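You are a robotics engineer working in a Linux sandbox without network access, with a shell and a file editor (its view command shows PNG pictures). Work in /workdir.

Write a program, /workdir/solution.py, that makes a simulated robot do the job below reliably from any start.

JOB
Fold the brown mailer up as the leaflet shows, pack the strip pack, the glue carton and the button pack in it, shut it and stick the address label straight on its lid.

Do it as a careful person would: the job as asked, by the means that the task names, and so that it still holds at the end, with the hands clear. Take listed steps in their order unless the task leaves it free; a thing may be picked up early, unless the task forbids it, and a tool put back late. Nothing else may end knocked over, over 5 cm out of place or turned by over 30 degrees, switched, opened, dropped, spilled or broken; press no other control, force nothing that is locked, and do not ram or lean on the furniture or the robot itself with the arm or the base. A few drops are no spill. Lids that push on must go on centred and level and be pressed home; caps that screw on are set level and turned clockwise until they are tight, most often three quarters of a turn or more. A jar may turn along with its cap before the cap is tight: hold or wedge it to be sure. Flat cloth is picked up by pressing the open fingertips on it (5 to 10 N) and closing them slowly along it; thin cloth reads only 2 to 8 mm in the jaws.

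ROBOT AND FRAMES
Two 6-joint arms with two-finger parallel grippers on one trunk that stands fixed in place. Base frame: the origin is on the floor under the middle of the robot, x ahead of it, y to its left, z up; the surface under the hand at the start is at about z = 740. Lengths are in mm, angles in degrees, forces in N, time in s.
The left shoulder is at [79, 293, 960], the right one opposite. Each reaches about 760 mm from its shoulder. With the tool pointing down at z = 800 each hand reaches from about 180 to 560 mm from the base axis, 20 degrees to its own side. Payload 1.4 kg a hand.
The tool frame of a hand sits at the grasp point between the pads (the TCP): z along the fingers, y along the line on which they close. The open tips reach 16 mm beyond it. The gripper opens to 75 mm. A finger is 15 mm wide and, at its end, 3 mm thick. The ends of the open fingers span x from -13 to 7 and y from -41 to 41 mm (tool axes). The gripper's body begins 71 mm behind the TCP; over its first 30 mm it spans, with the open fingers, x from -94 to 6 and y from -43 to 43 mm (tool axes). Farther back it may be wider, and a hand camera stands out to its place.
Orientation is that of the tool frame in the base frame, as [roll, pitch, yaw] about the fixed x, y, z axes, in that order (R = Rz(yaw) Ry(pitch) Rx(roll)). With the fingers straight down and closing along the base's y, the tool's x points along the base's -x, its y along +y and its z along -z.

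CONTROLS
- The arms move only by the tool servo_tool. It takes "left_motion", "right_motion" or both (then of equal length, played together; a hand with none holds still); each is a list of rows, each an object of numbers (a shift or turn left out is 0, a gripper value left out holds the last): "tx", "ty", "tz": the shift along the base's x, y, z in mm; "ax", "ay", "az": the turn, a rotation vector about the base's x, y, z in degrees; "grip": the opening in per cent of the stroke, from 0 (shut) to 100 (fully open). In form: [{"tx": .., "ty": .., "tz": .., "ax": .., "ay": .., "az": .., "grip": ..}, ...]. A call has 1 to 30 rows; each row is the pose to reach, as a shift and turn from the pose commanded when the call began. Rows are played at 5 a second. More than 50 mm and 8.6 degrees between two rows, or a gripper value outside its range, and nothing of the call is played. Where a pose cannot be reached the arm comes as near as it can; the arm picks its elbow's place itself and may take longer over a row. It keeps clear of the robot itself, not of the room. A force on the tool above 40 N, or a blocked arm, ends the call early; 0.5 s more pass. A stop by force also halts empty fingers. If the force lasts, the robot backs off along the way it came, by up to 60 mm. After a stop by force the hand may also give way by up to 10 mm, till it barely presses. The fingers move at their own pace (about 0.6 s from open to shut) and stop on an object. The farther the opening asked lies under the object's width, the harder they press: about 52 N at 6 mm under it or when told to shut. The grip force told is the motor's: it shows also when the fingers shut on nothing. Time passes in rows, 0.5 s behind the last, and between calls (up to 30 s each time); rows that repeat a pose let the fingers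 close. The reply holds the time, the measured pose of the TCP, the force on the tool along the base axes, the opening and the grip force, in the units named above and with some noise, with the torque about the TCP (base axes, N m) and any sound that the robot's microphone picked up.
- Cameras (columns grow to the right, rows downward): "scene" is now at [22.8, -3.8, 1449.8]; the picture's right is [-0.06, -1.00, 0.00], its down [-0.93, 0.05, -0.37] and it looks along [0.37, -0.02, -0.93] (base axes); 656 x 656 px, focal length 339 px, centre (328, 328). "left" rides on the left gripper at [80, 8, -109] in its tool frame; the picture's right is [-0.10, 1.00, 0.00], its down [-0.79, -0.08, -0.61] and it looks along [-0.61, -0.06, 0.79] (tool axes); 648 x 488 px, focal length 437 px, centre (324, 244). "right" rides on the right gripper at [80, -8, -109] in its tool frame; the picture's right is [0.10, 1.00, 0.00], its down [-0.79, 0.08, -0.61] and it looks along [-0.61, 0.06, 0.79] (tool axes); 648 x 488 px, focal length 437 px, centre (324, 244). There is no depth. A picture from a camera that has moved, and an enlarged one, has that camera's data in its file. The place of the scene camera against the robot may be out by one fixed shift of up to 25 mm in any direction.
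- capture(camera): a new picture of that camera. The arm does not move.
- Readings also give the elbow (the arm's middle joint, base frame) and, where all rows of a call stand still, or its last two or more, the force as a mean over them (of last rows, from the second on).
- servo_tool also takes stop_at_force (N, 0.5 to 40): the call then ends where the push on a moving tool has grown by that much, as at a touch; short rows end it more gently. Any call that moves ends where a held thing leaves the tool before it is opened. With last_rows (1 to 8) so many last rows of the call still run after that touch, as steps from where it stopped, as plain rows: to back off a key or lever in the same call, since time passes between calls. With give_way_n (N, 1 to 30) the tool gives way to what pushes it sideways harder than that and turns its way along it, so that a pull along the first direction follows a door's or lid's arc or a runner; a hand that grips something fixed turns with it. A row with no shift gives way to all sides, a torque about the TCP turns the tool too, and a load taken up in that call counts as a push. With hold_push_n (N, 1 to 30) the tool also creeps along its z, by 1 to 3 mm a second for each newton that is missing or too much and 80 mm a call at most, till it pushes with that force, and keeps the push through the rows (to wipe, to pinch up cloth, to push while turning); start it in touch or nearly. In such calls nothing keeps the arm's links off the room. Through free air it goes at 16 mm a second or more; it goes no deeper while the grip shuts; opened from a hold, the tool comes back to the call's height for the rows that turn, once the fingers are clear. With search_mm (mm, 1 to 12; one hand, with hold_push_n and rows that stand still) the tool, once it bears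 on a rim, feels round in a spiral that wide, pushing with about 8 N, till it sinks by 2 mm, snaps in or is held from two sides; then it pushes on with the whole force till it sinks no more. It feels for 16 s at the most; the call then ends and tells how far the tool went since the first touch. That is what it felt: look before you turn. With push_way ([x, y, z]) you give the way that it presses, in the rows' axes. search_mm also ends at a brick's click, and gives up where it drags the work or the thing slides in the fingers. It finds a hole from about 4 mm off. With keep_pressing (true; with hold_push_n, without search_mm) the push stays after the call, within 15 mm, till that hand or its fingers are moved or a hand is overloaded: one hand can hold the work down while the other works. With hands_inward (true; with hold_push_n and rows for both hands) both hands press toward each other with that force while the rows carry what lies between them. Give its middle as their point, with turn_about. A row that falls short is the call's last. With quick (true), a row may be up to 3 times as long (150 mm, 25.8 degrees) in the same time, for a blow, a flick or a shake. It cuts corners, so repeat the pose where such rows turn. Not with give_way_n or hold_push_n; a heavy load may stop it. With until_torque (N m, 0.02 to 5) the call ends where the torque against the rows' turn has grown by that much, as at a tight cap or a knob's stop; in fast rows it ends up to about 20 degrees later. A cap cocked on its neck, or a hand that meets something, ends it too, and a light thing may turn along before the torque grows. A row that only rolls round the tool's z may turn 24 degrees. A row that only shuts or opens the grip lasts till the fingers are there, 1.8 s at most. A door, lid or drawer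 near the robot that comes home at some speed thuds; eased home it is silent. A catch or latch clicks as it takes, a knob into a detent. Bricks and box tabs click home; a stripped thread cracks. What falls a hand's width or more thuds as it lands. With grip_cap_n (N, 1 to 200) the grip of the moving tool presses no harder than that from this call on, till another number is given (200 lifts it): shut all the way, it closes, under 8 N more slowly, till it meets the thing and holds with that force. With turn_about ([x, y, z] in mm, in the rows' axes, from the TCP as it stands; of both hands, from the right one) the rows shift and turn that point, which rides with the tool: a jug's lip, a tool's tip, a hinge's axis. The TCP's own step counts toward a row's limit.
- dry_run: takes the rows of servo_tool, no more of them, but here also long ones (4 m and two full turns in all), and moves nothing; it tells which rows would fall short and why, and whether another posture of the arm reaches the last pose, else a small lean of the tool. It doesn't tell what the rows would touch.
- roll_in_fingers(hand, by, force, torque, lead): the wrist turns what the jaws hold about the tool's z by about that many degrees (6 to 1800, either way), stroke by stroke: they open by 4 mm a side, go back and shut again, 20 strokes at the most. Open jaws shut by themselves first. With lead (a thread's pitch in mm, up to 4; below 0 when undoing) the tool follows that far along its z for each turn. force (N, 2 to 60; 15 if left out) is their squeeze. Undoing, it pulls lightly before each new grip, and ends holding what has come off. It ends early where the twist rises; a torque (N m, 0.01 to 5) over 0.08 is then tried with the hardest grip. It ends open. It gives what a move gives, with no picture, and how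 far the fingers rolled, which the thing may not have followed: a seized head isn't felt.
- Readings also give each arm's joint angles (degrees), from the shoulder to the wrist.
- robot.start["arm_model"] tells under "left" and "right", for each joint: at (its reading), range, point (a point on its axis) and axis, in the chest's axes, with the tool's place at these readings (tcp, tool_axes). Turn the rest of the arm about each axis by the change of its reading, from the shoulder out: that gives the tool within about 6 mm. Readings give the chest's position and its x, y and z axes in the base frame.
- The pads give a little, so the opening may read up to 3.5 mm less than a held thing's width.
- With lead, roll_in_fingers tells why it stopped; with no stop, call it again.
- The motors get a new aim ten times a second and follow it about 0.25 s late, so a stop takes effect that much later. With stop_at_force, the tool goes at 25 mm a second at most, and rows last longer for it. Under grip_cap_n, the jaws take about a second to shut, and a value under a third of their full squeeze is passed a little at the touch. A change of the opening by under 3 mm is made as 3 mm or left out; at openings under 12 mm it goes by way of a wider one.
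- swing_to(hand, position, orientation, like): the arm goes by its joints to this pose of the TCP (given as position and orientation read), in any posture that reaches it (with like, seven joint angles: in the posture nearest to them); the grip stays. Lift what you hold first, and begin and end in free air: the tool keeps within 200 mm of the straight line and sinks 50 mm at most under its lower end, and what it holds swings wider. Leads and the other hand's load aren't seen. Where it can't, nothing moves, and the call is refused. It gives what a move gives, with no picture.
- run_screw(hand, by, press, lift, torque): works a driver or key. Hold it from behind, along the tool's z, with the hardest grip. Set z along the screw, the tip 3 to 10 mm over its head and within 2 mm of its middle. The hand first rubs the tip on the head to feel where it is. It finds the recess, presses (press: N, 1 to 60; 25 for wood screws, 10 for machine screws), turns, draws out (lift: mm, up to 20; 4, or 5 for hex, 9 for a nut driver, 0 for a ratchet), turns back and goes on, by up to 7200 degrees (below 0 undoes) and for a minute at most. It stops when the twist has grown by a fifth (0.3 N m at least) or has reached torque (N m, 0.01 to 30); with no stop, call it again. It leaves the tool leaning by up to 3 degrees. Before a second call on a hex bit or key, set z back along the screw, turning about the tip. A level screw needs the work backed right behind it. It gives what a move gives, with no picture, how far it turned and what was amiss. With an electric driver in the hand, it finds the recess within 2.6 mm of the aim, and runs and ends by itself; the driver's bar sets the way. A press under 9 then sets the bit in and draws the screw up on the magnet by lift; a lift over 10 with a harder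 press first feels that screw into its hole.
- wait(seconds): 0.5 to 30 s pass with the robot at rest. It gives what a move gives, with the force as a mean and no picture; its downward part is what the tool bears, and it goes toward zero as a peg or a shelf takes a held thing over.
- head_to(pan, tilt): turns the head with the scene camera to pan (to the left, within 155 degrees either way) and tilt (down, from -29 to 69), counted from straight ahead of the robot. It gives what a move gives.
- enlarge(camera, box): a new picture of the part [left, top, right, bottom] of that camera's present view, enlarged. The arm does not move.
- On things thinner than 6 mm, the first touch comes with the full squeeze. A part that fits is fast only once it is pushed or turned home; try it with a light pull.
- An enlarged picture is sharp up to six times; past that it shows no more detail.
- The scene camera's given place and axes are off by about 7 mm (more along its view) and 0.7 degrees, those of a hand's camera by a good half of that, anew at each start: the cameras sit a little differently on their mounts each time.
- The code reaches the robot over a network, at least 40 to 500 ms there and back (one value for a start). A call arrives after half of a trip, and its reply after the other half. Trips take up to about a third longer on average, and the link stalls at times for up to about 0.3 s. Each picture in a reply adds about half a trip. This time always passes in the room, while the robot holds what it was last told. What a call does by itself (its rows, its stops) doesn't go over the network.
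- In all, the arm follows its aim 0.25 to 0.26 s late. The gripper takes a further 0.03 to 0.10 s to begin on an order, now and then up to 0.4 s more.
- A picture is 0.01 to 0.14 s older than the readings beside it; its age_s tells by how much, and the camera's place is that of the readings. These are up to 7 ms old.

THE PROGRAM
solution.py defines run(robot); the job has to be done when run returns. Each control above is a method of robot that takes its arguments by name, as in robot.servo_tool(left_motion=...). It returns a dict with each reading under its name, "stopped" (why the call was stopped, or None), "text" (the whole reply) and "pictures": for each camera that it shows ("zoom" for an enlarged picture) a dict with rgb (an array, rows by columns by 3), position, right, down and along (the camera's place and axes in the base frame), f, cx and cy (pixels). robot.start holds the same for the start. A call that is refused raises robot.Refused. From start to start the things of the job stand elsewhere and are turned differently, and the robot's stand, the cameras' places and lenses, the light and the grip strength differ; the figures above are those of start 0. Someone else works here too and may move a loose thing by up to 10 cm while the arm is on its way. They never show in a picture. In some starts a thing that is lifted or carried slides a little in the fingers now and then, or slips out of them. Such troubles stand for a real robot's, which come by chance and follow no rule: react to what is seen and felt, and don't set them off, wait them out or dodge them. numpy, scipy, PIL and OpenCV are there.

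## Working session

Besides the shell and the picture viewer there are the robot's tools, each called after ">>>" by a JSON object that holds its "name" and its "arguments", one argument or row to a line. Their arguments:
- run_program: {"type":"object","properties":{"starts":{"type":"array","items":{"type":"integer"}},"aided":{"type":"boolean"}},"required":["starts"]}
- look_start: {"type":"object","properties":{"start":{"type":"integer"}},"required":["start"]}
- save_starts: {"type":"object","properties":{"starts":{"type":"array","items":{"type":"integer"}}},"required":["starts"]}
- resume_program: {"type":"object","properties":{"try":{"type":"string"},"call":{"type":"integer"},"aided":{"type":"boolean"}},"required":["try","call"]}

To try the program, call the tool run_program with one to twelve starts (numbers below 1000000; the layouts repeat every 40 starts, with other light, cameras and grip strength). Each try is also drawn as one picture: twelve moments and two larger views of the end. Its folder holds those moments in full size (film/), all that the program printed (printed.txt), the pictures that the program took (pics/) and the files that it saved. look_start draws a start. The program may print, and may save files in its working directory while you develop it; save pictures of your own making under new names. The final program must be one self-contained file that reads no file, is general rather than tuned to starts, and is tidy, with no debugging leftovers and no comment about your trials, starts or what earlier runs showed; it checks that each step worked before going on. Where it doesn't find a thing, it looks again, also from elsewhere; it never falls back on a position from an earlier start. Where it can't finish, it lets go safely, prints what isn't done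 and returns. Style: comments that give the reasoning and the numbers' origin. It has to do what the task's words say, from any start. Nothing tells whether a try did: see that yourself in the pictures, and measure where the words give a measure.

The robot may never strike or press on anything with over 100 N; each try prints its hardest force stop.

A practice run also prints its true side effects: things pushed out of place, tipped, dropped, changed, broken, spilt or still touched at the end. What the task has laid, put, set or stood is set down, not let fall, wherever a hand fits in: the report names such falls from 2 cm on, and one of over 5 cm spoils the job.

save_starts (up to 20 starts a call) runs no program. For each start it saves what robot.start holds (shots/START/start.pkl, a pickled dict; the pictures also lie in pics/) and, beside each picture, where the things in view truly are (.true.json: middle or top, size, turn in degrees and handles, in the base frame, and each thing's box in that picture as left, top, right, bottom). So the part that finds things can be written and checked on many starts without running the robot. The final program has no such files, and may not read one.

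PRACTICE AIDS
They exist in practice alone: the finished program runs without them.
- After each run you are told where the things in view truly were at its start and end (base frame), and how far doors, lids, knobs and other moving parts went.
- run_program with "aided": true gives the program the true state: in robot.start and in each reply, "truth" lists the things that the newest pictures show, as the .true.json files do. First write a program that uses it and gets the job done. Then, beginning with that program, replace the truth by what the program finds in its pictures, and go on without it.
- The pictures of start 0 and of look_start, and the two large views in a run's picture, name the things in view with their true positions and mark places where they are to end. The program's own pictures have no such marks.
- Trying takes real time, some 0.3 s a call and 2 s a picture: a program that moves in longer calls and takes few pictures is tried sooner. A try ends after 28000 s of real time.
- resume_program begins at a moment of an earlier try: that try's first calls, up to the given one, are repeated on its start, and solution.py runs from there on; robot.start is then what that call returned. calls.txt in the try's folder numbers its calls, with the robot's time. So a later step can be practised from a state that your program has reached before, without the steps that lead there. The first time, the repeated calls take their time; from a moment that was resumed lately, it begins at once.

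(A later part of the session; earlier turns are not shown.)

>>> {"name": "run_program", "arguments": {
  "starts": [52,60,78,47,40,42,44,50,54,64,72,56],
  "aided": true
}}

```text
start 52: the program ran to its end; ended at 1737 s after 756 calls; force stops 1, the hardest at 42 N; side effects: none; picture: runs/104_start52/film.png
truly, at the start (base frame, mm): brown mailer middle [317.0, 111.0, 741.0], turned -77.0 degrees; strip pack middle [493.0, 482.0, 757.0], turned 109.0 degrees; brown mailer inside top [321.0, 112.0, 743.0], turned -77.0 degrees; glue carton middle [564.0, 506.0, 757.0], turned 109.0 degrees; button pack middle [635.0, 530.0, 757.0], turned 109.0 degrees; address label middle [418.0, -248.0, 815.0], turned -72.0 degrees; brown mailer right front ear middle [249.0, -44.0, 741.0], turned to -0.0 degrees (shut 90.0, open 0.0); brown mailer front wall middle [217.0, 88.0, 741.0], turned to 0.0 degrees (shut 90.0, open 0.0); brown mailer right outer wall middle [350.0, -30.0, 741.0], turned to 0.0 degrees (shut 90.0, open 0.0); brown mailer right wall top middle [359.0, -69.0, 741.0], turned to 0.0 degrees (shut 90.0, open 0.0); brown mailer left inner wall middle [266.0, 329.0, 741.0], turned to 0.0 degrees (shut 90.0, open 0.0); brown mailer right inner wall middle [368.0, -107.0, 741.0], turned to 0.0 degrees (shut 90.0, open 0.0); brown mailer right back ear middle [447.0, 2.0, 741.0], turned to 0.0 degrees (shut 90.0, open 0.0); brown mailer left wall top middle [275.0, 291.0, 741.0], turned to 0.0 degrees (shut 90.0, open 0.0); brown mailer back wall middle [418.0, 134.0, 741.0], turned to -0.0 degrees (shut 90.0, open 0.0); brown mailer left front ear middle [188.0, 219.0, 741.0], turned to -0.0 degrees (shut 90.0, open 0.0)
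truly, at the end (base frame, mm): brown mailer middle [461.0, -53.0, 741.0], turned -74.0 degrees; strip pack middle [490.0, -37.0, 751.0], turned -72.0 degrees; glue carton middle [441.0, -23.0, 751.0], turned -72.0 degrees; button pack middle [450.0, -111.0, 751.0], turned 103.0 degrees; address label middle [418.0, -248.0, 815.0], turned -72.0 degrees; label feeder middle [449.0, -238.0, 777.0], turned -72.0 degrees; brown mailer right front ear middle [455.0, -164.0, 777.0], turned to 89.6 degrees (shut 90.0, open 0.0); brown mailer right wall top middle [490.0, -154.0, 815.0], turned to 87.5 degrees (shut 90.0, open 0.0); brown mailer right outer wall middle [491.0, -157.0, 778.0], turned to 89.6 degrees (shut 90.0, open 0.0); brown mailer right inner wall middle [489.0, -150.0, 779.0], turned to 92.0 degrees (shut 90.0, open 0.0); brown mailer right lid wing middle [488.0, -146.0, 785.0], turned to 89.7 degrees (shut 90.0, open 0.0); order picking board middle [565.0, 506.0, 744.0], turned 109.0 degrees; brown mailer right back ear middle [524.0, -144.0, 776.0], turned to 89.6 degrees (shut 90.0, open 0.0); brown mailer front wall middle [396.0, -72.0, 778.0], turned to 89.3 degrees (shut 90.0, open 0.0); brown mailer tuck flap middle [399.0, -71.0, 777.0], turned to 88.5 degrees (shut 90.0, open 0.0); brown mailer left wall top middle [431.0, 48.0, 815.0], turned to 82.8 degrees (shut 90.0, open 0.0)
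truly, parts that move: brown mailer right front ear turns from 90 (shut) to 0 (open) degrees: -0 at the start, -0.6 to 157.7 on the way, 89.6 at the end; brown mailer front wall turns from 90 (shut) to 0 (open) degrees: 0 at the start, 0 to 119.5 on the way, 89.3 at the end; brown mailer right outer wall turns from 90 (shut) to 0 (open) degrees: 0 at the start, -1.6 to 90.3 on the way, 89.6 at the end; brown mailer right wall top turns from 90 (shut) to 0 (open) degrees: 0 at the start, -0.3 to 99.5 on the way, 87.5 at the end; brown mailer left inner wall turns from 90 (shut) to 0 (open) degrees: 0 at the start, -0.1 to 112.3 on the way, 96.3 at the end; brown mailer right inner wall turns from 90 (shut) to 0 (open) degrees: 0 at the start, -0.3 to 109.3 on the way, 92 at the end; brown mailer right back ear turns from 90 (shut) to 0 (open) degrees: 0 at the start, -19.5 to 152.9 on the way, 89.6 at the end; brown mailer left wall top turns from 90 (shut) to 0 (open) degrees: 0 at the start, 0 to 90.5 on the way, 82.8 at the end
Packing the button pack: an arm was stopped on its way
Laying the label on: the hands cannot reach the mailer to slide it
Laying the label on: the hands cannot reach the mailer to slide it
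Laying the label on: the hands cannot reach the mailer to slide it
Laying the label on: the hands cannot reach the mailer to slide it
FAILED Failed('Laying the label on did not work') [2411, 2275, 2201, 453]
cpu 258 mem 268

start 60: the program ran to its end; ended at 1283 s after 551 calls; force stops 5, the hardest at 41 N; side effects: none; picture: runs/104_start60/film.png
truly, at the start (base frame, mm): brown mailer middle [341.0, 56.0, 741.0], turned -59.0 degrees; strip pack middle [666.0, 414.0, 757.0], turned -104.0 degrees; brown mailer inside top [344.0, 58.0, 743.0], turned -59.0 degrees; glue carton middle [593.0, 433.0, 757.0], turned -104.0 degrees; button pack middle [521.0, 451.0, 757.0], turned -104.0 degrees; address label middle [405.0, -285.0, 815.0], turned -85.0 degrees; brown mailer front wall middle [253.0, 3.0, 741.0], turned to 0.0 degrees (shut 90.0, open 0.0); brown mailer left inner wall middle [224.0, 248.0, 741.0], turned to 0.0 degrees (shut 90.0, open 0.0); brown mailer left wall top middle [245.0, 214.0, 741.0], turned to 0.0 degrees (shut 90.0, open 0.0); brown mailer left back ear middle [357.0, 225.0, 741.0], turned to 0.0 degrees (shut 90.0, open 0.0); brown mailer left outer wall middle [265.0, 180.0, 741.0], turned to 0.0 degrees (shut 90.0, open 0.0); brown mailer left front ear middle [184.0, 119.0, 741.0], turned to -0.0 degrees (shut 90.0, open 0.0); brown mailer right front ear middle [324.0, -112.0, 741.0], turned to -0.0 degrees (shut 90.0, open 0.0); brown mailer right outer wall middle [416.0, -68.0, 741.0], turned to 0.0 degrees (shut 90.0, open 0.0); brown mailer left lid wing middle [451.0, 269.0, 741.0], turned to 0.0 degrees (shut 90.0, open 0.0); brown mailer back wall middle [429.0, 110.0, 741.0], turned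 to -0.0 degrees (shut 90.0, open 0.0)
truly, at the end (base frame, mm): brown mailer middle [409.0, 168.0, 741.0], turned -92.0 degrees; strip pack middle [669.0, 414.0, 757.0], turned -104.0 degrees; brown mailer inside top [413.0, 168.0, 743.0], turned -92.0 degrees; glue carton middle [593.0, 432.0, 757.0], turned -104.0 degrees; button pack middle [520.0, 451.0, 757.0], turned -104.0 degrees; address label middle [405.0, -285.0, 815.0], turned -85.0 degrees; brown mailer left lid wing middle [479.0, 290.0, 880.0], turned to 1.2 degrees (shut 90.0, open 0.0); brown mailer left wall top middle [413.0, 273.0, 815.0], turned to 89.1 degrees (shut 90.0, open 0.0); brown mailer left front ear middle [377.0, 275.0, 777.0], turned to 89.6 degrees (shut 90.0, open 0.0); brown mailer left outer wall middle [413.0, 277.0, 778.0], turned to 89.6 degrees (shut 90.0, open 0.0); brown mailer left inner wall middle [413.0, 269.0, 779.0], turned to 90.3 degrees (shut 90.0, open 0.0); label feeder middle [438.0, -282.0, 777.0], turned -85.0 degrees; brown mailer tuck flap middle [472.0, 166.0, 977.0], turned to -0.0 degrees (shut 90.0, open 0.0); brown mailer lid middle [475.0, 166.0, 879.0], turned to 2.7 degrees (shut 90.0, open 0.0); brown mailer front wall middle [342.0, 171.0, 778.0], turned to 90.2 degrees (shut 90.0, open 0.0); brown mailer back wall middle [476.0, 166.0, 778.0], turned to 89.0 degrees (shut 90.0, open 0.0)
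truly, parts that move: brown mailer front wall turns from 90 (shut) to 0 (open) degrees: 0 at the start, 0 to 121.1 on the way, 90.2 at the end; brown mailer left inner wall turns from 90 (shut) to 0 (open) degrees: 0 at the start, -71.4 to 111.9 on the way, 90.3 at the end; brown mailer left wall top turns from 90 (shut) to 0 (open) degrees: 0 at the start, -1.3 to 144.6 on the way, 89.1 at the end; brown mailer left back ear turns from 90 (shut) to 0 (open) degrees: 0 at the start, -7.9 to 150 on the way, 89.6 at the end; brown mailer left outer wall turns from 90 (shut) to 0 (open) degrees: 0 at the start, -0.7 to 90.4 on the way, 89.6 at the end; brown mailer left front ear turns from 90 (shut) to 0 (open) degrees: -0 at the start, -0 to 158.7 on the way, 89.6 at the end; brown mailer right front ear turns from 90 (shut) to 0 (open) degrees: -0 at the start, -0.9 to 152.5 on the way, 89.6 at the end; brown mailer right outer wall turns from 90 (shut) to 0 (open) degrees: 0 at the start, -1.1 to 90.3 on the way, 89.6 at the end
Rolling a side wall: an arm was stopped on its way
Packing the strip pack: an arm was stopped on its way
Packing the strip pack: an arm was stopped on its way
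Packing the strip pack: an arm was stopped on its way
Packing the strip pack: an arm was stopped on its way
FAILED Failed('Packing the strip pack did not work') [2411, 2251, 2201, 453]
cpu 186 mem 211

start 78: the program ran to its end; ended at 1552 s after 583 calls; force stops 0; side effects: none; picture: runs/104_start78/film.png
truly, at the start (base frame, mm): brown mailer middle [421.0, -47.0, 741.0], turned -83.0 degrees; strip pack middle [732.0, 330.0, 757.0], turned -39.0 degrees; brown mailer inside top [425.0, -46.0, 743.0], turned -83.0 degrees; glue carton middle [685.0, 271.0, 757.0], turned -39.0 degrees; button pack middle [638.0, 213.0, 757.0], turned -39.0 degrees; address label middle [486.0, -449.0, 815.0], turned -94.0 degrees; brown mailer right front ear middle [336.0, -193.0, 741.0], turned to -0.0 degrees (shut 90.0, open 0.0); brown mailer front wall middle [319.0, -59.0, 741.0], turned to 0.0 degrees (shut 90.0, open 0.0); brown mailer right outer wall middle [438.0, -191.0, 741.0], turned to 0.0 degrees (shut 90.0, open 0.0); brown mailer right wall top middle [443.0, -230.0, 741.0], turned to 0.0 degrees (shut 90.0, open 0.0); brown mailer right inner wall middle [447.0, -269.0, 741.0], turned to 0.0 degrees (shut 90.0, open 0.0); brown mailer left front ear middle [304.0, 76.0, 741.0], turned to -0.0 degrees (shut 90.0, open 0.0); brown mailer right back ear middle [538.0, -169.0, 741.0], turned to 0.0 degrees (shut 90.0, open 0.0); brown mailer back wall middle [523.0, -34.0, 741.0], turned to -0.0 degrees (shut 90.0, open 0.0); brown mailer left outer wall middle [404.0, 97.0, 741.0], turned to 0.0 degrees (shut 90.0, open 0.0); brown mailer left wall top middle [399.0, 137.0, 741.0], turned to 0.0 degrees (shut 90.0, open 0.0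)
truly, at the end (base frame, mm): brown mailer middle [417.0, -22.0, 741.0], turned -88.0 degrees; strip pack middle [448.0, -19.0, 751.0], turned -91.0 degrees; brown mailer inside top [421.0, -22.0, 743.0], turned -88.0 degrees; glue carton middle [405.0, 26.0, 751.0], turned -85.0 degrees; button pack middle [639.0, 213.0, 757.0], turned -39.0 degrees; address label middle [486.0, -449.0, 815.0], turned -94.0 degrees; label feeder middle [519.0, -451.0, 777.0], turned -94.0 degrees; brown mailer right lid wing middle [490.0, -144.0, 880.0], turned to 0.6 degrees (shut 90.0, open 0.0); brown mailer right wall top middle [421.0, -127.0, 814.0], turned to 94.6 degrees (shut 90.0, open 0.0); brown mailer right front ear middle [385.0, -129.0, 776.0], turned to 89.6 degrees (shut 90.0, open 0.0); brown mailer right outer wall middle [422.0, -131.0, 778.0], turned to 89.7 degrees (shut 90.0, open 0.0); brown mailer left lid wing middle [480.0, 105.0, 880.0], turned to 1.1 degrees (shut 90.0, open 0.0); brown mailer right inner wall middle [421.0, -124.0, 778.0], turned to 84.8 degrees (shut 90.0, open 0.0); brown mailer right back ear middle [458.0, -126.0, 777.0], turned to 89.6 degrees (shut 90.0, open 0.0); brown mailer left wall top middle [413.0, 83.0, 815.0], turned to 83.4 degrees (shut 90.0, open 0.0); brown mailer left front ear middle [377.0, 81.0, 776.0], turned to 89.6 degrees (shut 90.0, open 0.0)
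truly, parts that move: brown mailer right front ear turns from 90 (shut) to 0 (open) degrees: -0 at the start, -0.9 to 154.4 on the way, 89.6 at the end; brown mailer front wall turns from 90 (shut) to 0 (open) degrees: 0 at the start, 0 to 115.9 on the way, 90.5 at the end; brown mailer right outer wall turns from 90 (shut) to 0 (open) degrees: 0 at the start, -2.3 to 90.3 on the way, 89.7 at the end; brown mailer right wall top turns from 90 (shut) to 0 (open) degrees: 0 at the start, -0.5 to 99.5 on the way, 94.6 at the end; brown mailer right inner wall turns from 90 (shut) to 0 (open) degrees: 0 at the start, -0.2 to 108 on the way, 84.8 at the end; brown mailer left front ear turns from 90 (shut) to 0 (open) degrees: -0 at the start, -0.1 to 159.7 on the way, 89.6 at the end; brown mailer right back ear turns from 90 (shut) to 0 (open) degrees: 0 at the start, -8.1 to 158 on the way, 89.6 at the end; brown mailer back wall turns from 90 (shut) to 0 (open) degrees: -0 at the start, -0 to 144.6 on the way, 89.2 at the end
Packing the glue carton: the left arm cannot reach its work
Packing the glue carton: the glue carton does not lie where it was seen
Packing the glue carton: the glue carton does not lie where it was seen
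FAILED Failed('Packing the glue carton did not work') [2411, 2251, 2201, 453]
cpu 261 mem 352

start 47: the program ran to its end; ended at 1287 s after 542 calls; force stops 0; side effects: none; picture: runs/104_start47/film.png
truly, at the start (base frame, mm): brown mailer middle [317.0, 0.0, 741.0], turned -106.0 degrees; strip pack middle [677.0, 385.0, 757.0], turned -53.0 degrees; brown mailer inside top [321.0, -1.0, 743.0], turned -106.0 degrees; glue carton middle [617.0, 340.0, 757.0], turned -53.0 degrees; button pack middle [557.0, 295.0, 757.0], turned -53.0 degrees; address label middle [388.0, -397.0, 815.0], turned -97.0 degrees; brown mailer right outer wall middle [278.0, -139.0, 741.0], turned to 0.0 degrees (shut 90.0, open 0.0); brown mailer front wall middle [218.0, 28.0, 741.0], turned to 0.0 degrees (shut 90.0, open 0.0); brown mailer right front ear middle [183.0, -102.0, 741.0], turned to -0.0 degrees (shut 90.0, open 0.0); brown mailer right wall top middle [267.0, -178.0, 741.0], turned to 0.0 degrees (shut 90.0, open 0.0); brown mailer back wall middle [416.0, -27.0, 741.0], turned to -0.0 degrees (shut 90.0, open 0.0); brown mailer right back ear middle [378.0, -157.0, 741.0], turned to 0.0 degrees (shut 90.0, open 0.0); brown mailer right inner wall middle [257.0, -215.0, 741.0], turned to 0.0 degrees (shut 90.0, open 0.0); brown mailer left outer wall middle [356.0, 140.0, 741.0], turned to 0.0 degrees (shut 90.0, open 0.0); brown mailer left front ear middle [255.0, 158.0, 741.0], turned to -0.0 degrees (shut 90.0, open 0.0); brown mailer left back ear middle [451.0, 103.0, 741.0], turned to 0.0 degrees (shut 90.0, open 0.0)
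truly, at the end (base frame, mm): brown mailer middle [347.0, 61.0, 741.0], turned 0.0 degrees; strip pack middle [339.0, 101.0, 751.0], turned 6.0 degrees; brown mailer inside top [347.0, 65.0, 743.0], turned 0.0 degrees; glue carton middle [312.0, 65.0, 751.0], turned 6.0 degrees; button pack middle [401.0, 45.0, 751.0], turned 91.0 degrees; address label middle [388.0, -397.0, 815.0], turned -97.0 degrees; label feeder middle [421.0, -401.0, 777.0], turned -97.0 degrees
truly, parts that move: brown mailer right outer wall turns from 90 (shut) to 0 (open) degrees: 0 at the start, -4.4 to 90.3 on the way, 89.6 at the end; brown mailer front wall turns from 90 (shut) to 0 (open) degrees: 0 at the start, 0 to 120 on the way, 90.7 at the end; brown mailer right front ear turns from 90 (shut) to 0 (open) degrees: -0 at the start, -0.4 to 164 on the way, 89.6 at the end; brown mailer right wall top turns from 90 (shut) to 0 (open) degrees: 0 at the start, -1 to 99.4 on the way, 90.6 at the end; brown mailer back wall turns from 90 (shut) to 0 (open) degrees: -0 at the start, -0 to 145.4 on the way, 89.8 at the end; brown mailer right back ear turns from 90 (shut) to 0 (open) degrees: 0 at the start, -21.6 to 158.7 on the way, 89.6 at the end; brown mailer right inner wall turns from 90 (shut) to 0 (open) degrees: 0 at the start, -0.6 to 103.2 on the way, 88.8 at the end; brown mailer left outer wall turns from 90 (shut) to 0 (open) degrees: 0 at the start, 0 to 90.4 on the way, 89.7 at the end
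Packing the button pack: the button pack is nowhere to be seen
Looking at the mailer: the mailer is not to be made out
FAILED Failed('the mailer is not to be made out') [2411, 2251, 2211, 2194, 2397, 1151, 453]
cpu 207 mem 280

start 40: the program ran to its end; ended at 1912 s after 750 calls; force stops 0; side effects: none; picture: runs/104_start40/film.png
truly, at the start (base frame, mm): brown mailer middle [429.0, -120.0, 741.0], turned -103.0 degrees; strip pack middle [549.0, 396.0, 757.0], turned -36.0 degrees; brown mailer inside top [433.0, -121.0, 743.0], turned -103.0 degrees; glue carton middle [505.0, 335.0, 757.0], turned -36.0 degrees; button pack middle [461.0, 275.0, 757.0], turned -36.0 degrees; address label middle [430.0, -448.0, 815.0], turned -96.0 degrees; brown mailer front wall middle [329.0, -98.0, 741.0], turned to 0.0 degrees (shut 90.0, open 0.0); brown mailer right front ear middle [300.0, -230.0, 741.0], turned to -0.0 degrees (shut 90.0, open 0.0); brown mailer left front ear middle [359.0, 34.0, 741.0], turned to -0.0 degrees (shut 90.0, open 0.0); brown mailer right outer wall middle [397.0, -262.0, 741.0], turned to 0.0 degrees (shut 90.0, open 0.0); brown mailer right wall top middle [389.0, -301.0, 741.0], turned to 0.0 degrees (shut 90.0, open 0.0); brown mailer left outer wall middle [461.0, 21.0, 741.0], turned to 0.0 degrees (shut 90.0, open 0.0); brown mailer back wall middle [530.0, -143.0, 741.0], turned to -0.0 degrees (shut 90.0, open 0.0); brown mailer right inner wall middle [380.0, -339.0, 741.0], turned to 0.0 degrees (shut 90.0, open 0.0); brown mailer left wall top middle [470.0, 60.0, 741.0], turned to 0.0 degrees (shut 90.0, open 0.0); brown mailer right back ear middle [499.0, -274.0, 741.0], turned to 0.0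 degrees (shut 90.0, open 0.0)
truly, at the end (base frame, mm): brown mailer middle [384.0, -277.0, 741.0], turned -87.0 degrees; strip pack middle [420.0, -242.0, 751.0], turned -85.0 degrees; glue carton middle [372.0, -229.0, 751.0], turned -86.0 degrees; address label middle [430.0, -448.0, 815.0], turned -96.0 degrees; brown mailer right wall top middle [391.0, -382.0, 815.0], turned to 88.6 degrees (shut 90.0, open 0.0); brown mailer right front ear middle [354.0, -385.0, 777.0], turned to 89.6 degrees (shut 90.0, open 0.0); brown mailer right outer wall middle [391.0, -386.0, 778.0], turned to 89.6 degrees (shut 90.0, open 0.0); brown mailer right inner wall middle [391.0, -379.0, 779.0], turned to 90.8 degrees (shut 90.0, open 0.0); brown mailer right lid wing middle [391.0, -370.0, 785.0], turned to 99.8 degrees (shut 90.0, open 0.0); label feeder middle [463.0, -451.0, 777.0], turned -96.0 degrees; brown mailer front wall middle [318.0, -282.0, 778.0], turned to 89.4 degrees (shut 90.0, open 0.0); brown mailer tuck flap middle [321.0, -281.0, 777.0], turned to 88.3 degrees (shut 90.0, open 0.0); brown mailer lid middle [385.0, -277.0, 812.0], turned to 91.3 degrees (shut 90.0, open 0.0); brown mailer back wall middle [450.0, -273.0, 778.0], turned to 90.7 degrees (shut 90.0, open 0.0); order picking board middle [506.0, 335.0, 744.0], turned -36.0 degrees
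truly, parts that move: brown mailer front wall turns from 90 (shut) to 0 (open) degrees: 0 at the start, -0.1 to 112.2 on the way, 89.4 at the end; brown mailer right front ear turns from 90 (shut) to 0 (open) degrees: -0 at the start, -1.3 to 168.4 on the way, 89.6 at the end; brown mailer left front ear turns from 90 (shut) to 0 (open) degrees: -0 at the start, -0 to 158.4 on the way, 89.6 at the end; brown mailer right outer wall turns from 90 (shut) to 0 (open) degrees: 0 at the start, -3.1 to 90.4 on the way, 89.6 at the end; brown mailer right wall top turns from 90 (shut) to 0 (open) degrees: 0 at the start, -0.7 to 99.5 on the way, 88.6 at the end; brown mailer left outer wall turns from 90 (shut) to 0 (open) degrees: 0 at the start, -1.4 to 90.4 on the way, 89.7 at the end; brown mailer back wall turns from 90 (shut) to 0 (open) degrees: -0 at the start, -0 to 144.1 on the way, 90.7 at the end; brown mailer right inner wall turns from 90 (shut) to 0 (open) degrees: 0 at the start, -0.5 to 107.2 on the way, 90.8 at the end
Rolling a side wall: an arm was stopped on its way
Packing the button pack: an arm was stopped on its way
Packing the button pack: the button pack is nowhere to be seen
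Looking at the mailer: the mailer is not to be made out
FAILED Failed('the mailer is not to be made out') [2411, 2262, 2211, 2194, 2397, 1151, 453]
cpu 239 mem 283

start 42: the program ran to its end; ended at 1440 s after 626 calls; force stops 2, the hardest at 40 N; side effects: none; picture: runs/104_start42/film.png
truly, at the start (base frame, mm): brown mailer middle [449.0, 100.0, 741.0], turned -170.0 degrees; strip pack middle [354.0, 518.0, 757.0], turned 11.0 degrees; brown mailer inside top [449.0, 96.0, 743.0], turned -170.0 degrees; glue carton middle [368.0, 445.0, 757.0], turned 11.0 degrees; button pack middle [382.0, 371.0, 757.0], turned 11.0 degrees; address label middle [368.0, -359.0, 815.0], turned -85.0 degrees; brown mailer right back ear middle [333.0, -24.0, 741.0], turned to 0.0 degrees (shut 90.0, open 0.0); brown mailer right wall top middle [266.0, 68.0, 741.0], turned to 0.0 degrees (shut 90.0, open 0.0); brown mailer right inner wall middle [228.0, 62.0, 741.0], turned to 0.0 degrees (shut 90.0, open 0.0); brown mailer right outer wall middle [306.0, 75.0, 741.0], turned to 0.0 degrees (shut 90.0, open 0.0); brown mailer right front ear middle [298.0, 177.0, 741.0], turned to -0.0 degrees (shut 90.0, open 0.0); brown mailer right lid wing middle [360.0, -124.0, 741.0], turned to 0.0 degrees (shut 90.0, open 0.0); order picking board middle [368.0, 445.0, 744.0], turned 11.0 degrees; brown mailer back wall middle [466.0, -2.0, 741.0], turned to -0.0 degrees (shut 90.0, open 0.0); brown mailer front wall middle [431.0, 201.0, 741.0], turned to 0.0 degrees (shut 90.0, open 0.0); brown mailer lid middle [483.0, -102.0, 741.0], turned to 0.0 degrees (shut 90.0, open 0.0)
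truly, at the end (base frame, mm): brown mailer middle [468.0, 98.0, 741.0], turned -99.0 degrees; strip pack middle [503.0, 95.0, 751.0], turned -97.0 degrees; brown mailer inside top [472.0, 98.0, 743.0], turned -99.0 degrees; glue carton middle [459.0, 125.0, 751.0], turned -99.0 degrees; button pack middle [436.0, 50.0, 751.0], turned -9.0 degrees; address label middle [368.0, -359.0, 815.0], turned -85.0 degrees; label feeder middle [401.0, -356.0, 777.0], turned -85.0 degrees; order picking board middle [369.0, 445.0, 744.0], turned 11.0 degrees; brown mailer left front ear middle [447.0, 208.0, 777.0], turned to 89.6 degrees (shut 90.0, open 0.0); brown mailer left wall top middle [483.0, 202.0, 815.0], turned to 80.4 degrees (shut 90.0, open 0.0); brown mailer left lid wing middle [552.0, 211.0, 880.0], turned to -1.3 degrees (shut 90.0, open 0.0); brown mailer left outer wall middle [484.0, 205.0, 778.0], turned to 89.7 degrees (shut 90.0, open 0.0); brown mailer left inner wall middle [483.0, 198.0, 780.0], turned to 98.9 degrees (shut 90.0, open 0.0); brown mailer front wall middle [402.0, 108.0, 778.0], turned to 89.7 degrees (shut 90.0, open 0.0); brown mailer tuck flap middle [531.0, 89.0, 977.0], turned to 0.1 degrees (shut 90.0, open 0.0); brown mailer lid middle [533.0, 88.0, 879.0], turned to 2.0 degrees (shut 90.0, open 0.0)
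truly, parts that move: brown mailer right back ear turns from 90 (shut) to 0 (open) degrees: 0 at the start, -9.1 to 158.3 on the way, 89.6 at the end; brown mailer right wall top turns from 90 (shut) to 0 (open) degrees: 0 at the start, -0.5 to 99.4 on the way, 92.4 at the end; brown mailer right inner wall turns from 90 (shut) to 0 (open) degrees: 0 at the start, -0.4 to 109.3 on the way, 87 at the end; brown mailer right outer wall turns from 90 (shut) to 0 (open) degrees: 0 at the start, -1.8 to 90.4 on the way, 89.6 at the end; brown mailer right front ear turns from 90 (shut) to 0 (open) degrees: -0 at the start, -0.6 to 171.2 on the way, 89.6 at the end; brown mailer right lid wing turns from 90 (shut) to 0 (open) degrees: 0 at the start, -0.1 to 0.1 on the way, 0 at the end; brown mailer back wall turns from 90 (shut) to 0 (open) degrees: -0 at the start, -0 to 145.3 on the way, 89.2 at the end; brown mailer front wall turns from 90 (shut) to 0 (open) degrees: 0 at the start, -0.1 to 123.5 on the way, 89.7 at the end
Packing the button pack: the button pack is nowhere to be seen
Packing the button pack: the button pack is nowhere to be seen
Packing the button pack: the button pack is nowhere to be seen
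FAILED Failed('Packing the button pack did not work') [2411, 2251, 2201, 453]
cpu 232 mem 315

start 44: the program ran to its end; ended at 1473 s after 638 calls; force stops 1, the hardest at 40 N; side effects: none; picture: runs/104_start44/film.png
truly, at the start (base frame, mm): brown mailer middle [318.0, 147.0, 741.0], turned -86.0 degrees; strip pack middle [511.0, 438.0, 757.0], turned 94.0 degrees; brown mailer inside top [322.0, 148.0, 743.0], turned -86.0 degrees; glue carton middle [585.0, 443.0, 757.0], turned 94.0 degrees; button pack middle [660.0, 449.0, 757.0], turned 94.0 degrees; address label middle [411.0, -287.0, 815.0], turned -101.0 degrees; brown mailer left wall top middle [306.0, 332.0, 741.0], turned to 0.0 degrees (shut 90.0, open 0.0); brown mailer left outer wall middle [308.0, 292.0, 741.0], turned to 0.0 degrees (shut 90.0, open 0.0); brown mailer right front ear middle [226.0, 6.0, 741.0], turned to -0.0 degrees (shut 90.0, open 0.0); brown mailer right outer wall middle [328.0, 3.0, 741.0], turned to 0.0 degrees (shut 90.0, open 0.0); brown mailer left inner wall middle [303.0, 371.0, 741.0], turned to 0.0 degrees (shut 90.0, open 0.0); brown mailer right wall top middle [331.0, -37.0, 741.0], turned to 0.0 degrees (shut 90.0, open 0.0); brown mailer right inner wall middle [334.0, -76.0, 741.0], turned to 0.0 degrees (shut 90.0, open 0.0); brown mailer left front ear middle [208.0, 275.0, 741.0], turned to -0.0 degrees (shut 90.0, open 0.0); brown mailer left back ear middle [411.0, 289.0, 741.0], turned to 0.0 degrees (shut 90.0, open 0.0); brown mailer front wall middle [216.0, 140.0, 741.0], turned to 0.0 degrees (shut 90.0, open 0.0)
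truly, at the end (base frame, mm): brown mailer middle [428.0, 78.0, 741.0], turned -106.0 degrees; strip pack middle [511.0, 438.0, 757.0], turned 94.0 degrees; brown mailer inside top [432.0, 77.0, 743.0], turned -106.0 degrees; glue carton middle [585.0, 443.0, 757.0], turned 94.0 degrees; button pack middle [660.0, 449.0, 757.0], turned 94.0 degrees; address label middle [411.0, -287.0, 815.0], turned -101.0 degrees; label feeder middle [443.0, -294.0, 777.0], turned -101.0 degrees; brown mailer left front ear middle [421.0, 189.0, 777.0], turned to 89.6 degrees (shut 90.0, open 0.0); brown mailer left wall top middle [456.0, 180.0, 815.0], turned to 81.3 degrees (shut 90.0, open 0.0); brown mailer left lid wing middle [526.0, 180.0, 880.0], turned to 0.9 degrees (shut 90.0, open 0.0); brown mailer left outer wall middle [457.0, 183.0, 778.0], turned to 89.7 degrees (shut 90.0, open 0.0); brown mailer left inner wall middle [455.0, 176.0, 780.0], turned to 98.1 degrees (shut 90.0, open 0.0); brown mailer left back ear middle [491.0, 170.0, 777.0], turned to 89.6 degrees (shut 90.0, open 0.0); order picking board middle [585.0, 443.0, 744.0], turned 94.0 degrees; brown mailer front wall middle [364.0, 96.0, 778.0], turned to 89.4 degrees (shut 90.0, open 0.0); brown mailer right lid wing middle [461.0, -60.0, 880.0], turned to -2.5 degrees (shut 90.0, open 0.0)
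truly, parts that move: brown mailer left wall top turns from 90 (shut) to 0 (open) degrees: 0 at the start, -0.9 to 91.8 on the way, 81.3 at the end; brown mailer left outer wall turns from 90 (shut) to 0 (open) degrees: 0 at the start, -0.3 to 90.4 on the way, 89.7 at the end; brown mailer right front ear turns from 90 (shut) to 0 (open) degrees: -0 at the start, -0.7 to 157.6 on the way, 89.6 at the end; brown mailer right outer wall turns from 90 (shut) to 0 (open) degrees: 0 at the start, -2.3 to 90.4 on the way, 89.6 at the end; brown mailer left inner wall turns from 90 (shut) to 0 (open) degrees: 0 at the start, -0.7 to 112 on the way, 98.1 at the end; brown mailer right wall top turns from 90 (shut) to 0 (open) degrees: 0 at the start, 0 to 99.4 on the way, 92.7 at the end; brown mailer right inner wall turns from 90 (shut) to 0 (open) degrees: 0 at the start, -0.1 to 99.1 on the way, 86.8 at the end; brown mailer left front ear turns from 90 (shut) to 0 (open) degrees: -0 at the start, -0 to 159.5 on the way, 89.6 at the end
Folding front: an arm was stopped on its way
FAILED Failed('Rolling a side wall did not work') [2411, 2244, 2201, 453]
cpu 193 mem 239

start 50: the program ran to its end; ended at 1298 s after 547 calls; force stops 2, the hardest at 40 N; side effects: none; picture: runs/104_start50/film.png
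truly, at the start (base frame, mm): brown mailer middle [304.0, -31.0, 741.0], turned -120.0 degrees; strip pack middle [358.0, 313.0, 757.0], turned 119.0 degrees; brown mailer inside top [308.0, -33.0, 743.0], turned -120.0 degrees; glue carton middle [424.0, 349.0, 757.0], turned 119.0 degrees; button pack middle [490.0, 385.0, 757.0], turned 119.0 degrees; address label middle [395.0, -405.0, 815.0], turned -77.0 degrees; brown mailer front wall middle [216.0, 21.0, 741.0], turned to 0.0 degrees (shut 90.0, open 0.0); brown mailer right outer wall middle [231.0, -156.0, 741.0], turned to 0.0 degrees (shut 90.0, open 0.0); brown mailer back wall middle [394.0, -83.0, 741.0], turned to -0.0 degrees (shut 90.0, open 0.0); brown mailer right wall top middle [211.0, -191.0, 741.0], turned to 0.0 degrees (shut 90.0, open 0.0); brown mailer right back ear middle [324.0, -199.0, 741.0], turned to 0.0 degrees (shut 90.0, open 0.0); brown mailer right inner wall middle [192.0, -225.0, 741.0], turned to 0.0 degrees (shut 90.0, open 0.0); brown mailer left outer wall middle [377.0, 94.0, 741.0], turned to 0.0 degrees (shut 90.0, open 0.0); brown mailer left front ear middle [284.0, 137.0, 741.0], turned to -0.0 degrees (shut 90.0, open 0.0); brown mailer left back ear middle [460.0, 34.0, 741.0], turned to 0.0 degrees (shut 90.0, open 0.0); brown mailer lid middle [481.0, -134.0, 741.0], turned to 0.0 degrees (shut 90.0, open 0.0)
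truly, at the end (base frame, mm): brown mailer middle [435.0, -1.0, 741.0], turned -89.0 degrees; strip pack middle [358.0, 314.0, 757.0], turned 118.0 degrees; brown mailer inside top [439.0, -1.0, 743.0], turned -89.0 degrees; glue carton middle [424.0, 350.0, 757.0], turned 118.0 degrees; button pack middle [490.0, 385.0, 757.0], turned 118.0 degrees; address label middle [395.0, -405.0, 815.0], turned -77.0 degrees; label feeder middle [427.0, -397.0, 777.0], turned -77.0 degrees; order picking board middle [424.0, 350.0, 744.0], turned 118.0 degrees; brown mailer left inner wall middle [431.0, 177.0, 830.0], turned to 3.9 degrees (shut 90.0, open 0.0); brown mailer right inner wall middle [441.0, -225.0, 742.0], turned to -0.1 degrees (shut 90.0, open 0.0); brown mailer left wall top middle [431.0, 163.0, 794.0], turned to 24.0 degrees (shut 90.0, open 0.0); brown mailer right wall top middle [440.0, -186.0, 742.0], turned to 0.2 degrees (shut 90.0, open 0.0); brown mailer right front ear middle [386.0, -117.0, 784.0], turned to 69.6 degrees (shut 90.0, open 0.0); brown mailer left outer wall middle [432.0, 135.0, 766.0], turned to 41.9 degrees (shut 90.0, open 0.0); brown mailer left front ear middle [382.0, 106.0, 785.0], turned to 83.4 degrees (shut 90.0, open 0.0); brown mailer right outer wall middle [439.0, -146.0, 741.0], turned to -0.0 degrees (shut 90.0, open 0.0)
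truly, parts that move: brown mailer front wall turns from 90 (shut) to 0 (open) degrees: 0 at the start, 0 to 117.7 on the way, 69.2 at the end; brown mailer right outer wall turns from 90 (shut) to 0 (open) degrees: 0 at the start, -0.1 to 3.3 on the way, -0 at the end; brown mailer back wall turns from 90 (shut) to 0 (open) degrees: -0 at the start, -0 to 145.7 on the way, 77.5 at the end; brown mailer right wall top turns from 90 (shut) to 0 (open) degrees: 0 at the start, 0 to 1.2 on the way, 0.2 at the end; brown mailer right back ear turns from 90 (shut) to 0 (open) degrees: 0 at the start, -9.7 to 159.5 on the way, 85.6 at the end; brown mailer right inner wall turns from 90 (shut) to 0 (open) degrees: 0 at the start, -0.1 to 0.1 on the way, -0.1 at the end; brown mailer left outer wall turns from 90 (shut) to 0 (open) degrees: 0 at the start, -0.3 to 90.4 on the way, 41.9 at the end; brown mailer left front ear turns from 90 (shut) to 0 (open) degrees: -0 at the start, -0 to 154.8 on the way, 83.4 at the end
Calibrating: the left camera did not find the flat mailer
Calibrating: an arm was stopped on its way
Rolling a side wall: an arm was stopped on its way
Rolling a side wall: an arm was stopped on its way
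Rolling a side wall: an arm was stopped on its way
Rolling a side wall: an arm was stopped on its way
FAILED Failed('Rolling a side wall did not work') [2411, 2244, 2201, 453]
cpu 182 mem 232

start 54: the program ran to its end; ended at 1548 s after 602 calls; force stops 2, the hardest at 41 N; side effects: none; picture: runs/104_start54/film.png
truly, at the start (base frame, mm): brown mailer middle [325.0, 203.0, 741.0], turned -109.0 degrees; strip pack middle [580.0, 605.0, 757.0], turned -29.0 degrees; brown mailer inside top [329.0, 202.0, 743.0], turned -109.0 degrees; glue carton middle [544.0, 539.0, 757.0], turned -29.0 degrees; button pack middle [508.0, 473.0, 757.0], turned -29.0 degrees; address label middle [408.0, -237.0, 815.0], turned -98.0 degrees; brown mailer right wall top middle [264.0, 29.0, 741.0], turned to 0.0 degrees (shut 90.0, open 0.0); brown mailer right outer wall middle [277.0, 66.0, 741.0], turned to 0.0 degrees (shut 90.0, open 0.0); brown mailer right inner wall middle [251.0, -9.0, 741.0], turned to 0.0 degrees (shut 90.0, open 0.0); brown mailer right front ear middle [185.0, 109.0, 741.0], turned to -0.0 degrees (shut 90.0, open 0.0); brown mailer right back ear middle [377.0, 42.0, 741.0], turned to 0.0 degrees (shut 90.0, open 0.0); brown mailer left front ear middle [274.0, 364.0, 741.0], turned to -0.0 degrees (shut 90.0, open 0.0); brown mailer left wall top middle [387.0, 377.0, 741.0], turned to 0.0 degrees (shut 90.0, open 0.0); brown mailer left outer wall middle [373.0, 340.0, 741.0], turned to 0.0 degrees (shut 90.0, open 0.0); brown mailer left inner wall middle [400.0, 414.0, 741.0], turned to 0.0 degrees (shut 90.0, open 0.0); brown mailer front wall middle [228.0, 237.0, 741.0], turned to 0.0 degrees (shut 90.0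, open 0.0)
truly, at the end (base frame, mm): brown mailer middle [381.0, 218.0, 741.0], turned -81.0 degrees; strip pack middle [420.0, 237.0, 751.0], turned -83.0 degrees; brown mailer inside top [385.0, 218.0, 743.0], turned -81.0 degrees; glue carton middle [370.0, 245.0, 751.0], turned -81.0 degrees; button pack middle [367.0, 158.0, 751.0], turned 9.0 degrees; address label middle [408.0, -237.0, 815.0], turned -98.0 degrees; brown mailer left lid wing middle [426.0, 351.0, 880.0], turned to 1.2 degrees (shut 90.0, open 0.0); brown mailer left wall top middle [365.0, 322.0, 815.0], turned to 87.9 degrees (shut 90.0, open 0.0); brown mailer left front ear middle [329.0, 316.0, 776.0], turned to 89.6 degrees (shut 90.0, open 0.0); brown mailer left outer wall middle [364.0, 325.0, 778.0], turned to 89.6 degrees (shut 90.0, open 0.0); brown mailer left inner wall middle [365.0, 318.0, 779.0], turned to 91.5 degrees (shut 90.0, open 0.0); brown mailer left back ear middle [401.0, 327.0, 777.0], turned to 89.6 degrees (shut 90.0, open 0.0); brown mailer tuck flap middle [445.0, 228.0, 977.0], turned to -1.1 degrees (shut 90.0, open 0.0); brown mailer lid middle [446.0, 228.0, 879.0], turned to 2.2 degrees (shut 90.0, open 0.0); brown mailer front wall middle [316.0, 208.0, 778.0], turned to 90.9 degrees (shut 90.0, open 0.0); label feeder middle [441.0, -242.0, 777.0], turned -98.0 degrees
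truly, parts that move: brown mailer right wall top turns from 90 (shut) to 0 (open) degrees: 0 at the start, -0.9 to 99.4 on the way, 93.6 at the end; brown mailer right outer wall turns from 90 (shut) to 0 (open) degrees: 0 at the start, -3.2 to 90.3 on the way, 89.6 at the end; brown mailer right inner wall turns from 90 (shut) to 0 (open) degrees: 0 at the start, -0.6 to 109.9 on the way, 85.8 at the end; brown mailer right front ear turns from 90 (shut) to 0 (open) degrees: -0 at the start, -0.6 to 161.1 on the way, 89.6 at the end; brown mailer right back ear turns from 90 (shut) to 0 (open) degrees: 0 at the start, -19.1 to 156.5 on the way, 89.6 at the end; brown mailer left front ear turns from 90 (shut) to 0 (open) degrees: -0 at the start, -0 to 159.1 on the way, 89.6 at the end; brown mailer left wall top turns from 90 (shut) to 0 (open) degrees: 0 at the start, -0.6 to 95.4 on the way, 87.9 at the end; brown mailer left outer wall turns from 90 (shut) to 0 (open) degrees: 0 at the start, -0.1 to 90.4 on the way, 89.6 at the end
Packing the glue carton: an arm was stopped on its way
Packing the button pack: the button pack does not lie where it was seen
Packing the button pack: the button pack does not lie where it was seen
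Packing the button pack: an arm was stopped on its way
FAILED Failed('Packing the button pack did not work') [2411, 2251, 2201, 453]
cpu 242 mem 298

start 64: the program ran to its end; ended at 1971 s after 857 calls; force stops 2, the hardest at 40 N; side effects: none; picture: runs/104_start64/film.png
truly, at the start (base frame, mm): brown mailer middle [413.0, 212.0, 741.0], turned -92.0 degrees; strip pack middle [630.0, 622.0, 757.0], turned 14.0 degrees; brown mailer inside top [417.0, 212.0, 743.0], turned -92.0 degrees; glue carton middle [649.0, 549.0, 757.0], turned 14.0 degrees; button pack middle [667.0, 476.0, 757.0], turned 14.0 degrees; address label middle [516.0, -252.0, 815.0], turned -82.0 degrees; brown mailer left front ear middle [316.0, 351.0, 741.0], turned to -0.0 degrees (shut 90.0, open 0.0); brown mailer right front ear middle [307.0, 81.0, 741.0], turned to -0.0 degrees (shut 90.0, open 0.0); brown mailer right wall top middle [407.0, 27.0, 741.0], turned to 0.0 degrees (shut 90.0, open 0.0); brown mailer right inner wall middle [406.0, -12.0, 741.0], turned to 0.0 degrees (shut 90.0, open 0.0); brown mailer right outer wall middle [408.0, 67.0, 741.0], turned to 0.0 degrees (shut 90.0, open 0.0); brown mailer front wall middle [310.0, 216.0, 741.0], turned to 0.0 degrees (shut 90.0, open 0.0); brown mailer left outer wall middle [418.0, 357.0, 741.0], turned to 0.0 degrees (shut 90.0, open 0.0); brown mailer left wall top middle [419.0, 397.0, 741.0], turned to 0.0 degrees (shut 90.0, open 0.0); brown mailer left inner wall middle [420.0, 436.0, 741.0], turned to 0.0 degrees (shut 90.0, open 0.0); brown mailer right back ear middle [510.0, 74.0, 741.0], turned to 0.0 degrees (shut 90.0, open 0.0)
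truly, at the end (base frame, mm): brown mailer middle [415.0, 26.0, 741.0], turned -67.0 degrees; button pack middle [410.0, -33.0, 751.0], turned 22.0 degrees; address label middle [423.0, 3.0, 814.0], turned -68.0 degrees; brown mailer left wall top middle [374.0, 123.0, 815.0], turned to 84.1 degrees (shut 90.0, open 0.0); brown mailer left outer wall middle [373.0, 126.0, 778.0], turned to 89.7 degrees (shut 90.0, open 0.0); label feeder middle [549.0, -248.0, 777.0], turned -82.0 degrees; brown mailer left inner wall middle [376.0, 119.0, 779.0], turned to 95.3 degrees (shut 90.0, open 0.0); brown mailer left lid wing middle [381.0, 110.0, 785.0], turned to 102.3 degrees (shut 90.0, open 0.0); brown mailer left front ear middle [341.0, 108.0, 777.0], turned to 89.6 degrees (shut 90.0, open 0.0); brown mailer right front ear middle [422.0, -86.0, 777.0], turned to 89.6 degrees (shut 90.0, open 0.0); brown mailer right wall top middle [456.0, -71.0, 814.0], turned to 93.2 degrees (shut 90.0, open 0.0); brown mailer right outer wall middle [457.0, -75.0, 778.0], turned to 89.6 degrees (shut 90.0, open 0.0); brown mailer right inner wall middle [454.0, -68.0, 778.0], turned to 86.2 degrees (shut 90.0, open 0.0); brown mailer right lid wing middle [452.0, -59.0, 785.0], turned to 99.5 degrees (shut 90.0, open 0.0); brown mailer lid middle [416.0, 26.0, 812.0], turned to 91.5 degrees (shut 90.0, open 0.0); brown mailer back wall middle [476.0, 51.0, 778.0], turned to 90.6 degrees (shut 90.0, open 0.0)
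truly, parts that move: brown mailer left front ear turns from 90 (shut) to 0 (open) degrees: -0 at the start, -0 to 163 on the way, 89.6 at the end; brown mailer right front ear turns from 90 (shut) to 0 (open) degrees: -0 at the start, -0.9 to 155.2 on the way, 89.6 at the end; brown mailer right wall top turns from 90 (shut) to 0 (open) degrees: 0 at the start, -0.4 to 99.4 on the way, 93.2 at the end; brown mailer right inner wall turns from 90 (shut) to 0 (open) degrees: 0 at the start, -0.4 to 106.2 on the way, 86.2 at the end; brown mailer right outer wall turns from 90 (shut) to 0 (open) degrees: 0 at the start, -2.3 to 90.3 on the way, 89.6 at the end; brown mailer front wall turns from 90 (shut) to 0 (open) degrees: 0 at the start, 0 to 121.7 on the way, 89.4 at the end; brown mailer left outer wall turns from 90 (shut) to 0 (open) degrees: 0 at the start, -0.2 to 90.4 on the way, 89.7 at the end; brown mailer left wall top turns from 90 (shut) to 0 (open) degrees: 0 at the start, -0.9 to 89.7 on the way, 84.1 at the end
Folding front: an arm was stopped on its way
Packing the glue carton: the left arm cannot reach its work
Laying the label on: an arm was stopped on its way
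label [ -3.2 -23.3] -1.5102950960796948
label [ -3.  -23.2] -1.5143730493493237
ALL DONE
cpu 278 mem 266

start 72: the program ran to its end; ended at 918 s after 383 calls; force stops 0; side effects: none; picture: runs/104_start72/film.png
truly, at the start (base frame, mm): brown mailer middle [417.0, -39.0, 741.0], turned -59.0 degrees; strip pack middle [549.0, 326.0, 757.0], turned -98.0 degrees; brown mailer inside top [421.0, -36.0, 743.0], turned -59.0 degrees; glue carton middle [475.0, 337.0, 757.0], turned -98.0 degrees; button pack middle [401.0, 348.0, 757.0], turned -98.0 degrees; address label middle [443.0, -418.0, 815.0], turned -69.0 degrees; brown mailer front wall middle [329.0, -92.0, 741.0], turned to 0.0 degrees (shut 90.0, open 0.0); brown mailer left front ear middle [260.0, 25.0, 741.0], turned to -0.0 degrees (shut 90.0, open 0.0); brown mailer right front ear middle [400.0, -207.0, 741.0], turned to -0.0 degrees (shut 90.0, open 0.0); brown mailer left outer wall middle [342.0, 86.0, 741.0], turned to 0.0 degrees (shut 90.0, open 0.0); brown mailer right outer wall middle [492.0, -163.0, 741.0], turned to 0.0 degrees (shut 90.0, open 0.0); brown mailer left wall top middle [322.0, 120.0, 741.0], turned to 0.0 degrees (shut 90.0, open 0.0); brown mailer back wall middle [506.0, 15.0, 741.0], turned to -0.0 degrees (shut 90.0, open 0.0); brown mailer right wall top middle [512.0, -197.0, 741.0], turned to 0.0 degrees (shut 90.0, open 0.0); brown mailer left inner wall middle [302.0, 154.0, 741.0], turned to 0.0 degrees (shut 90.0, open 0.0); brown mailer left back ear middle [435.0, 130.0, 741.0], turned to 0.0 degrees (shut 90.0, open 0.0)
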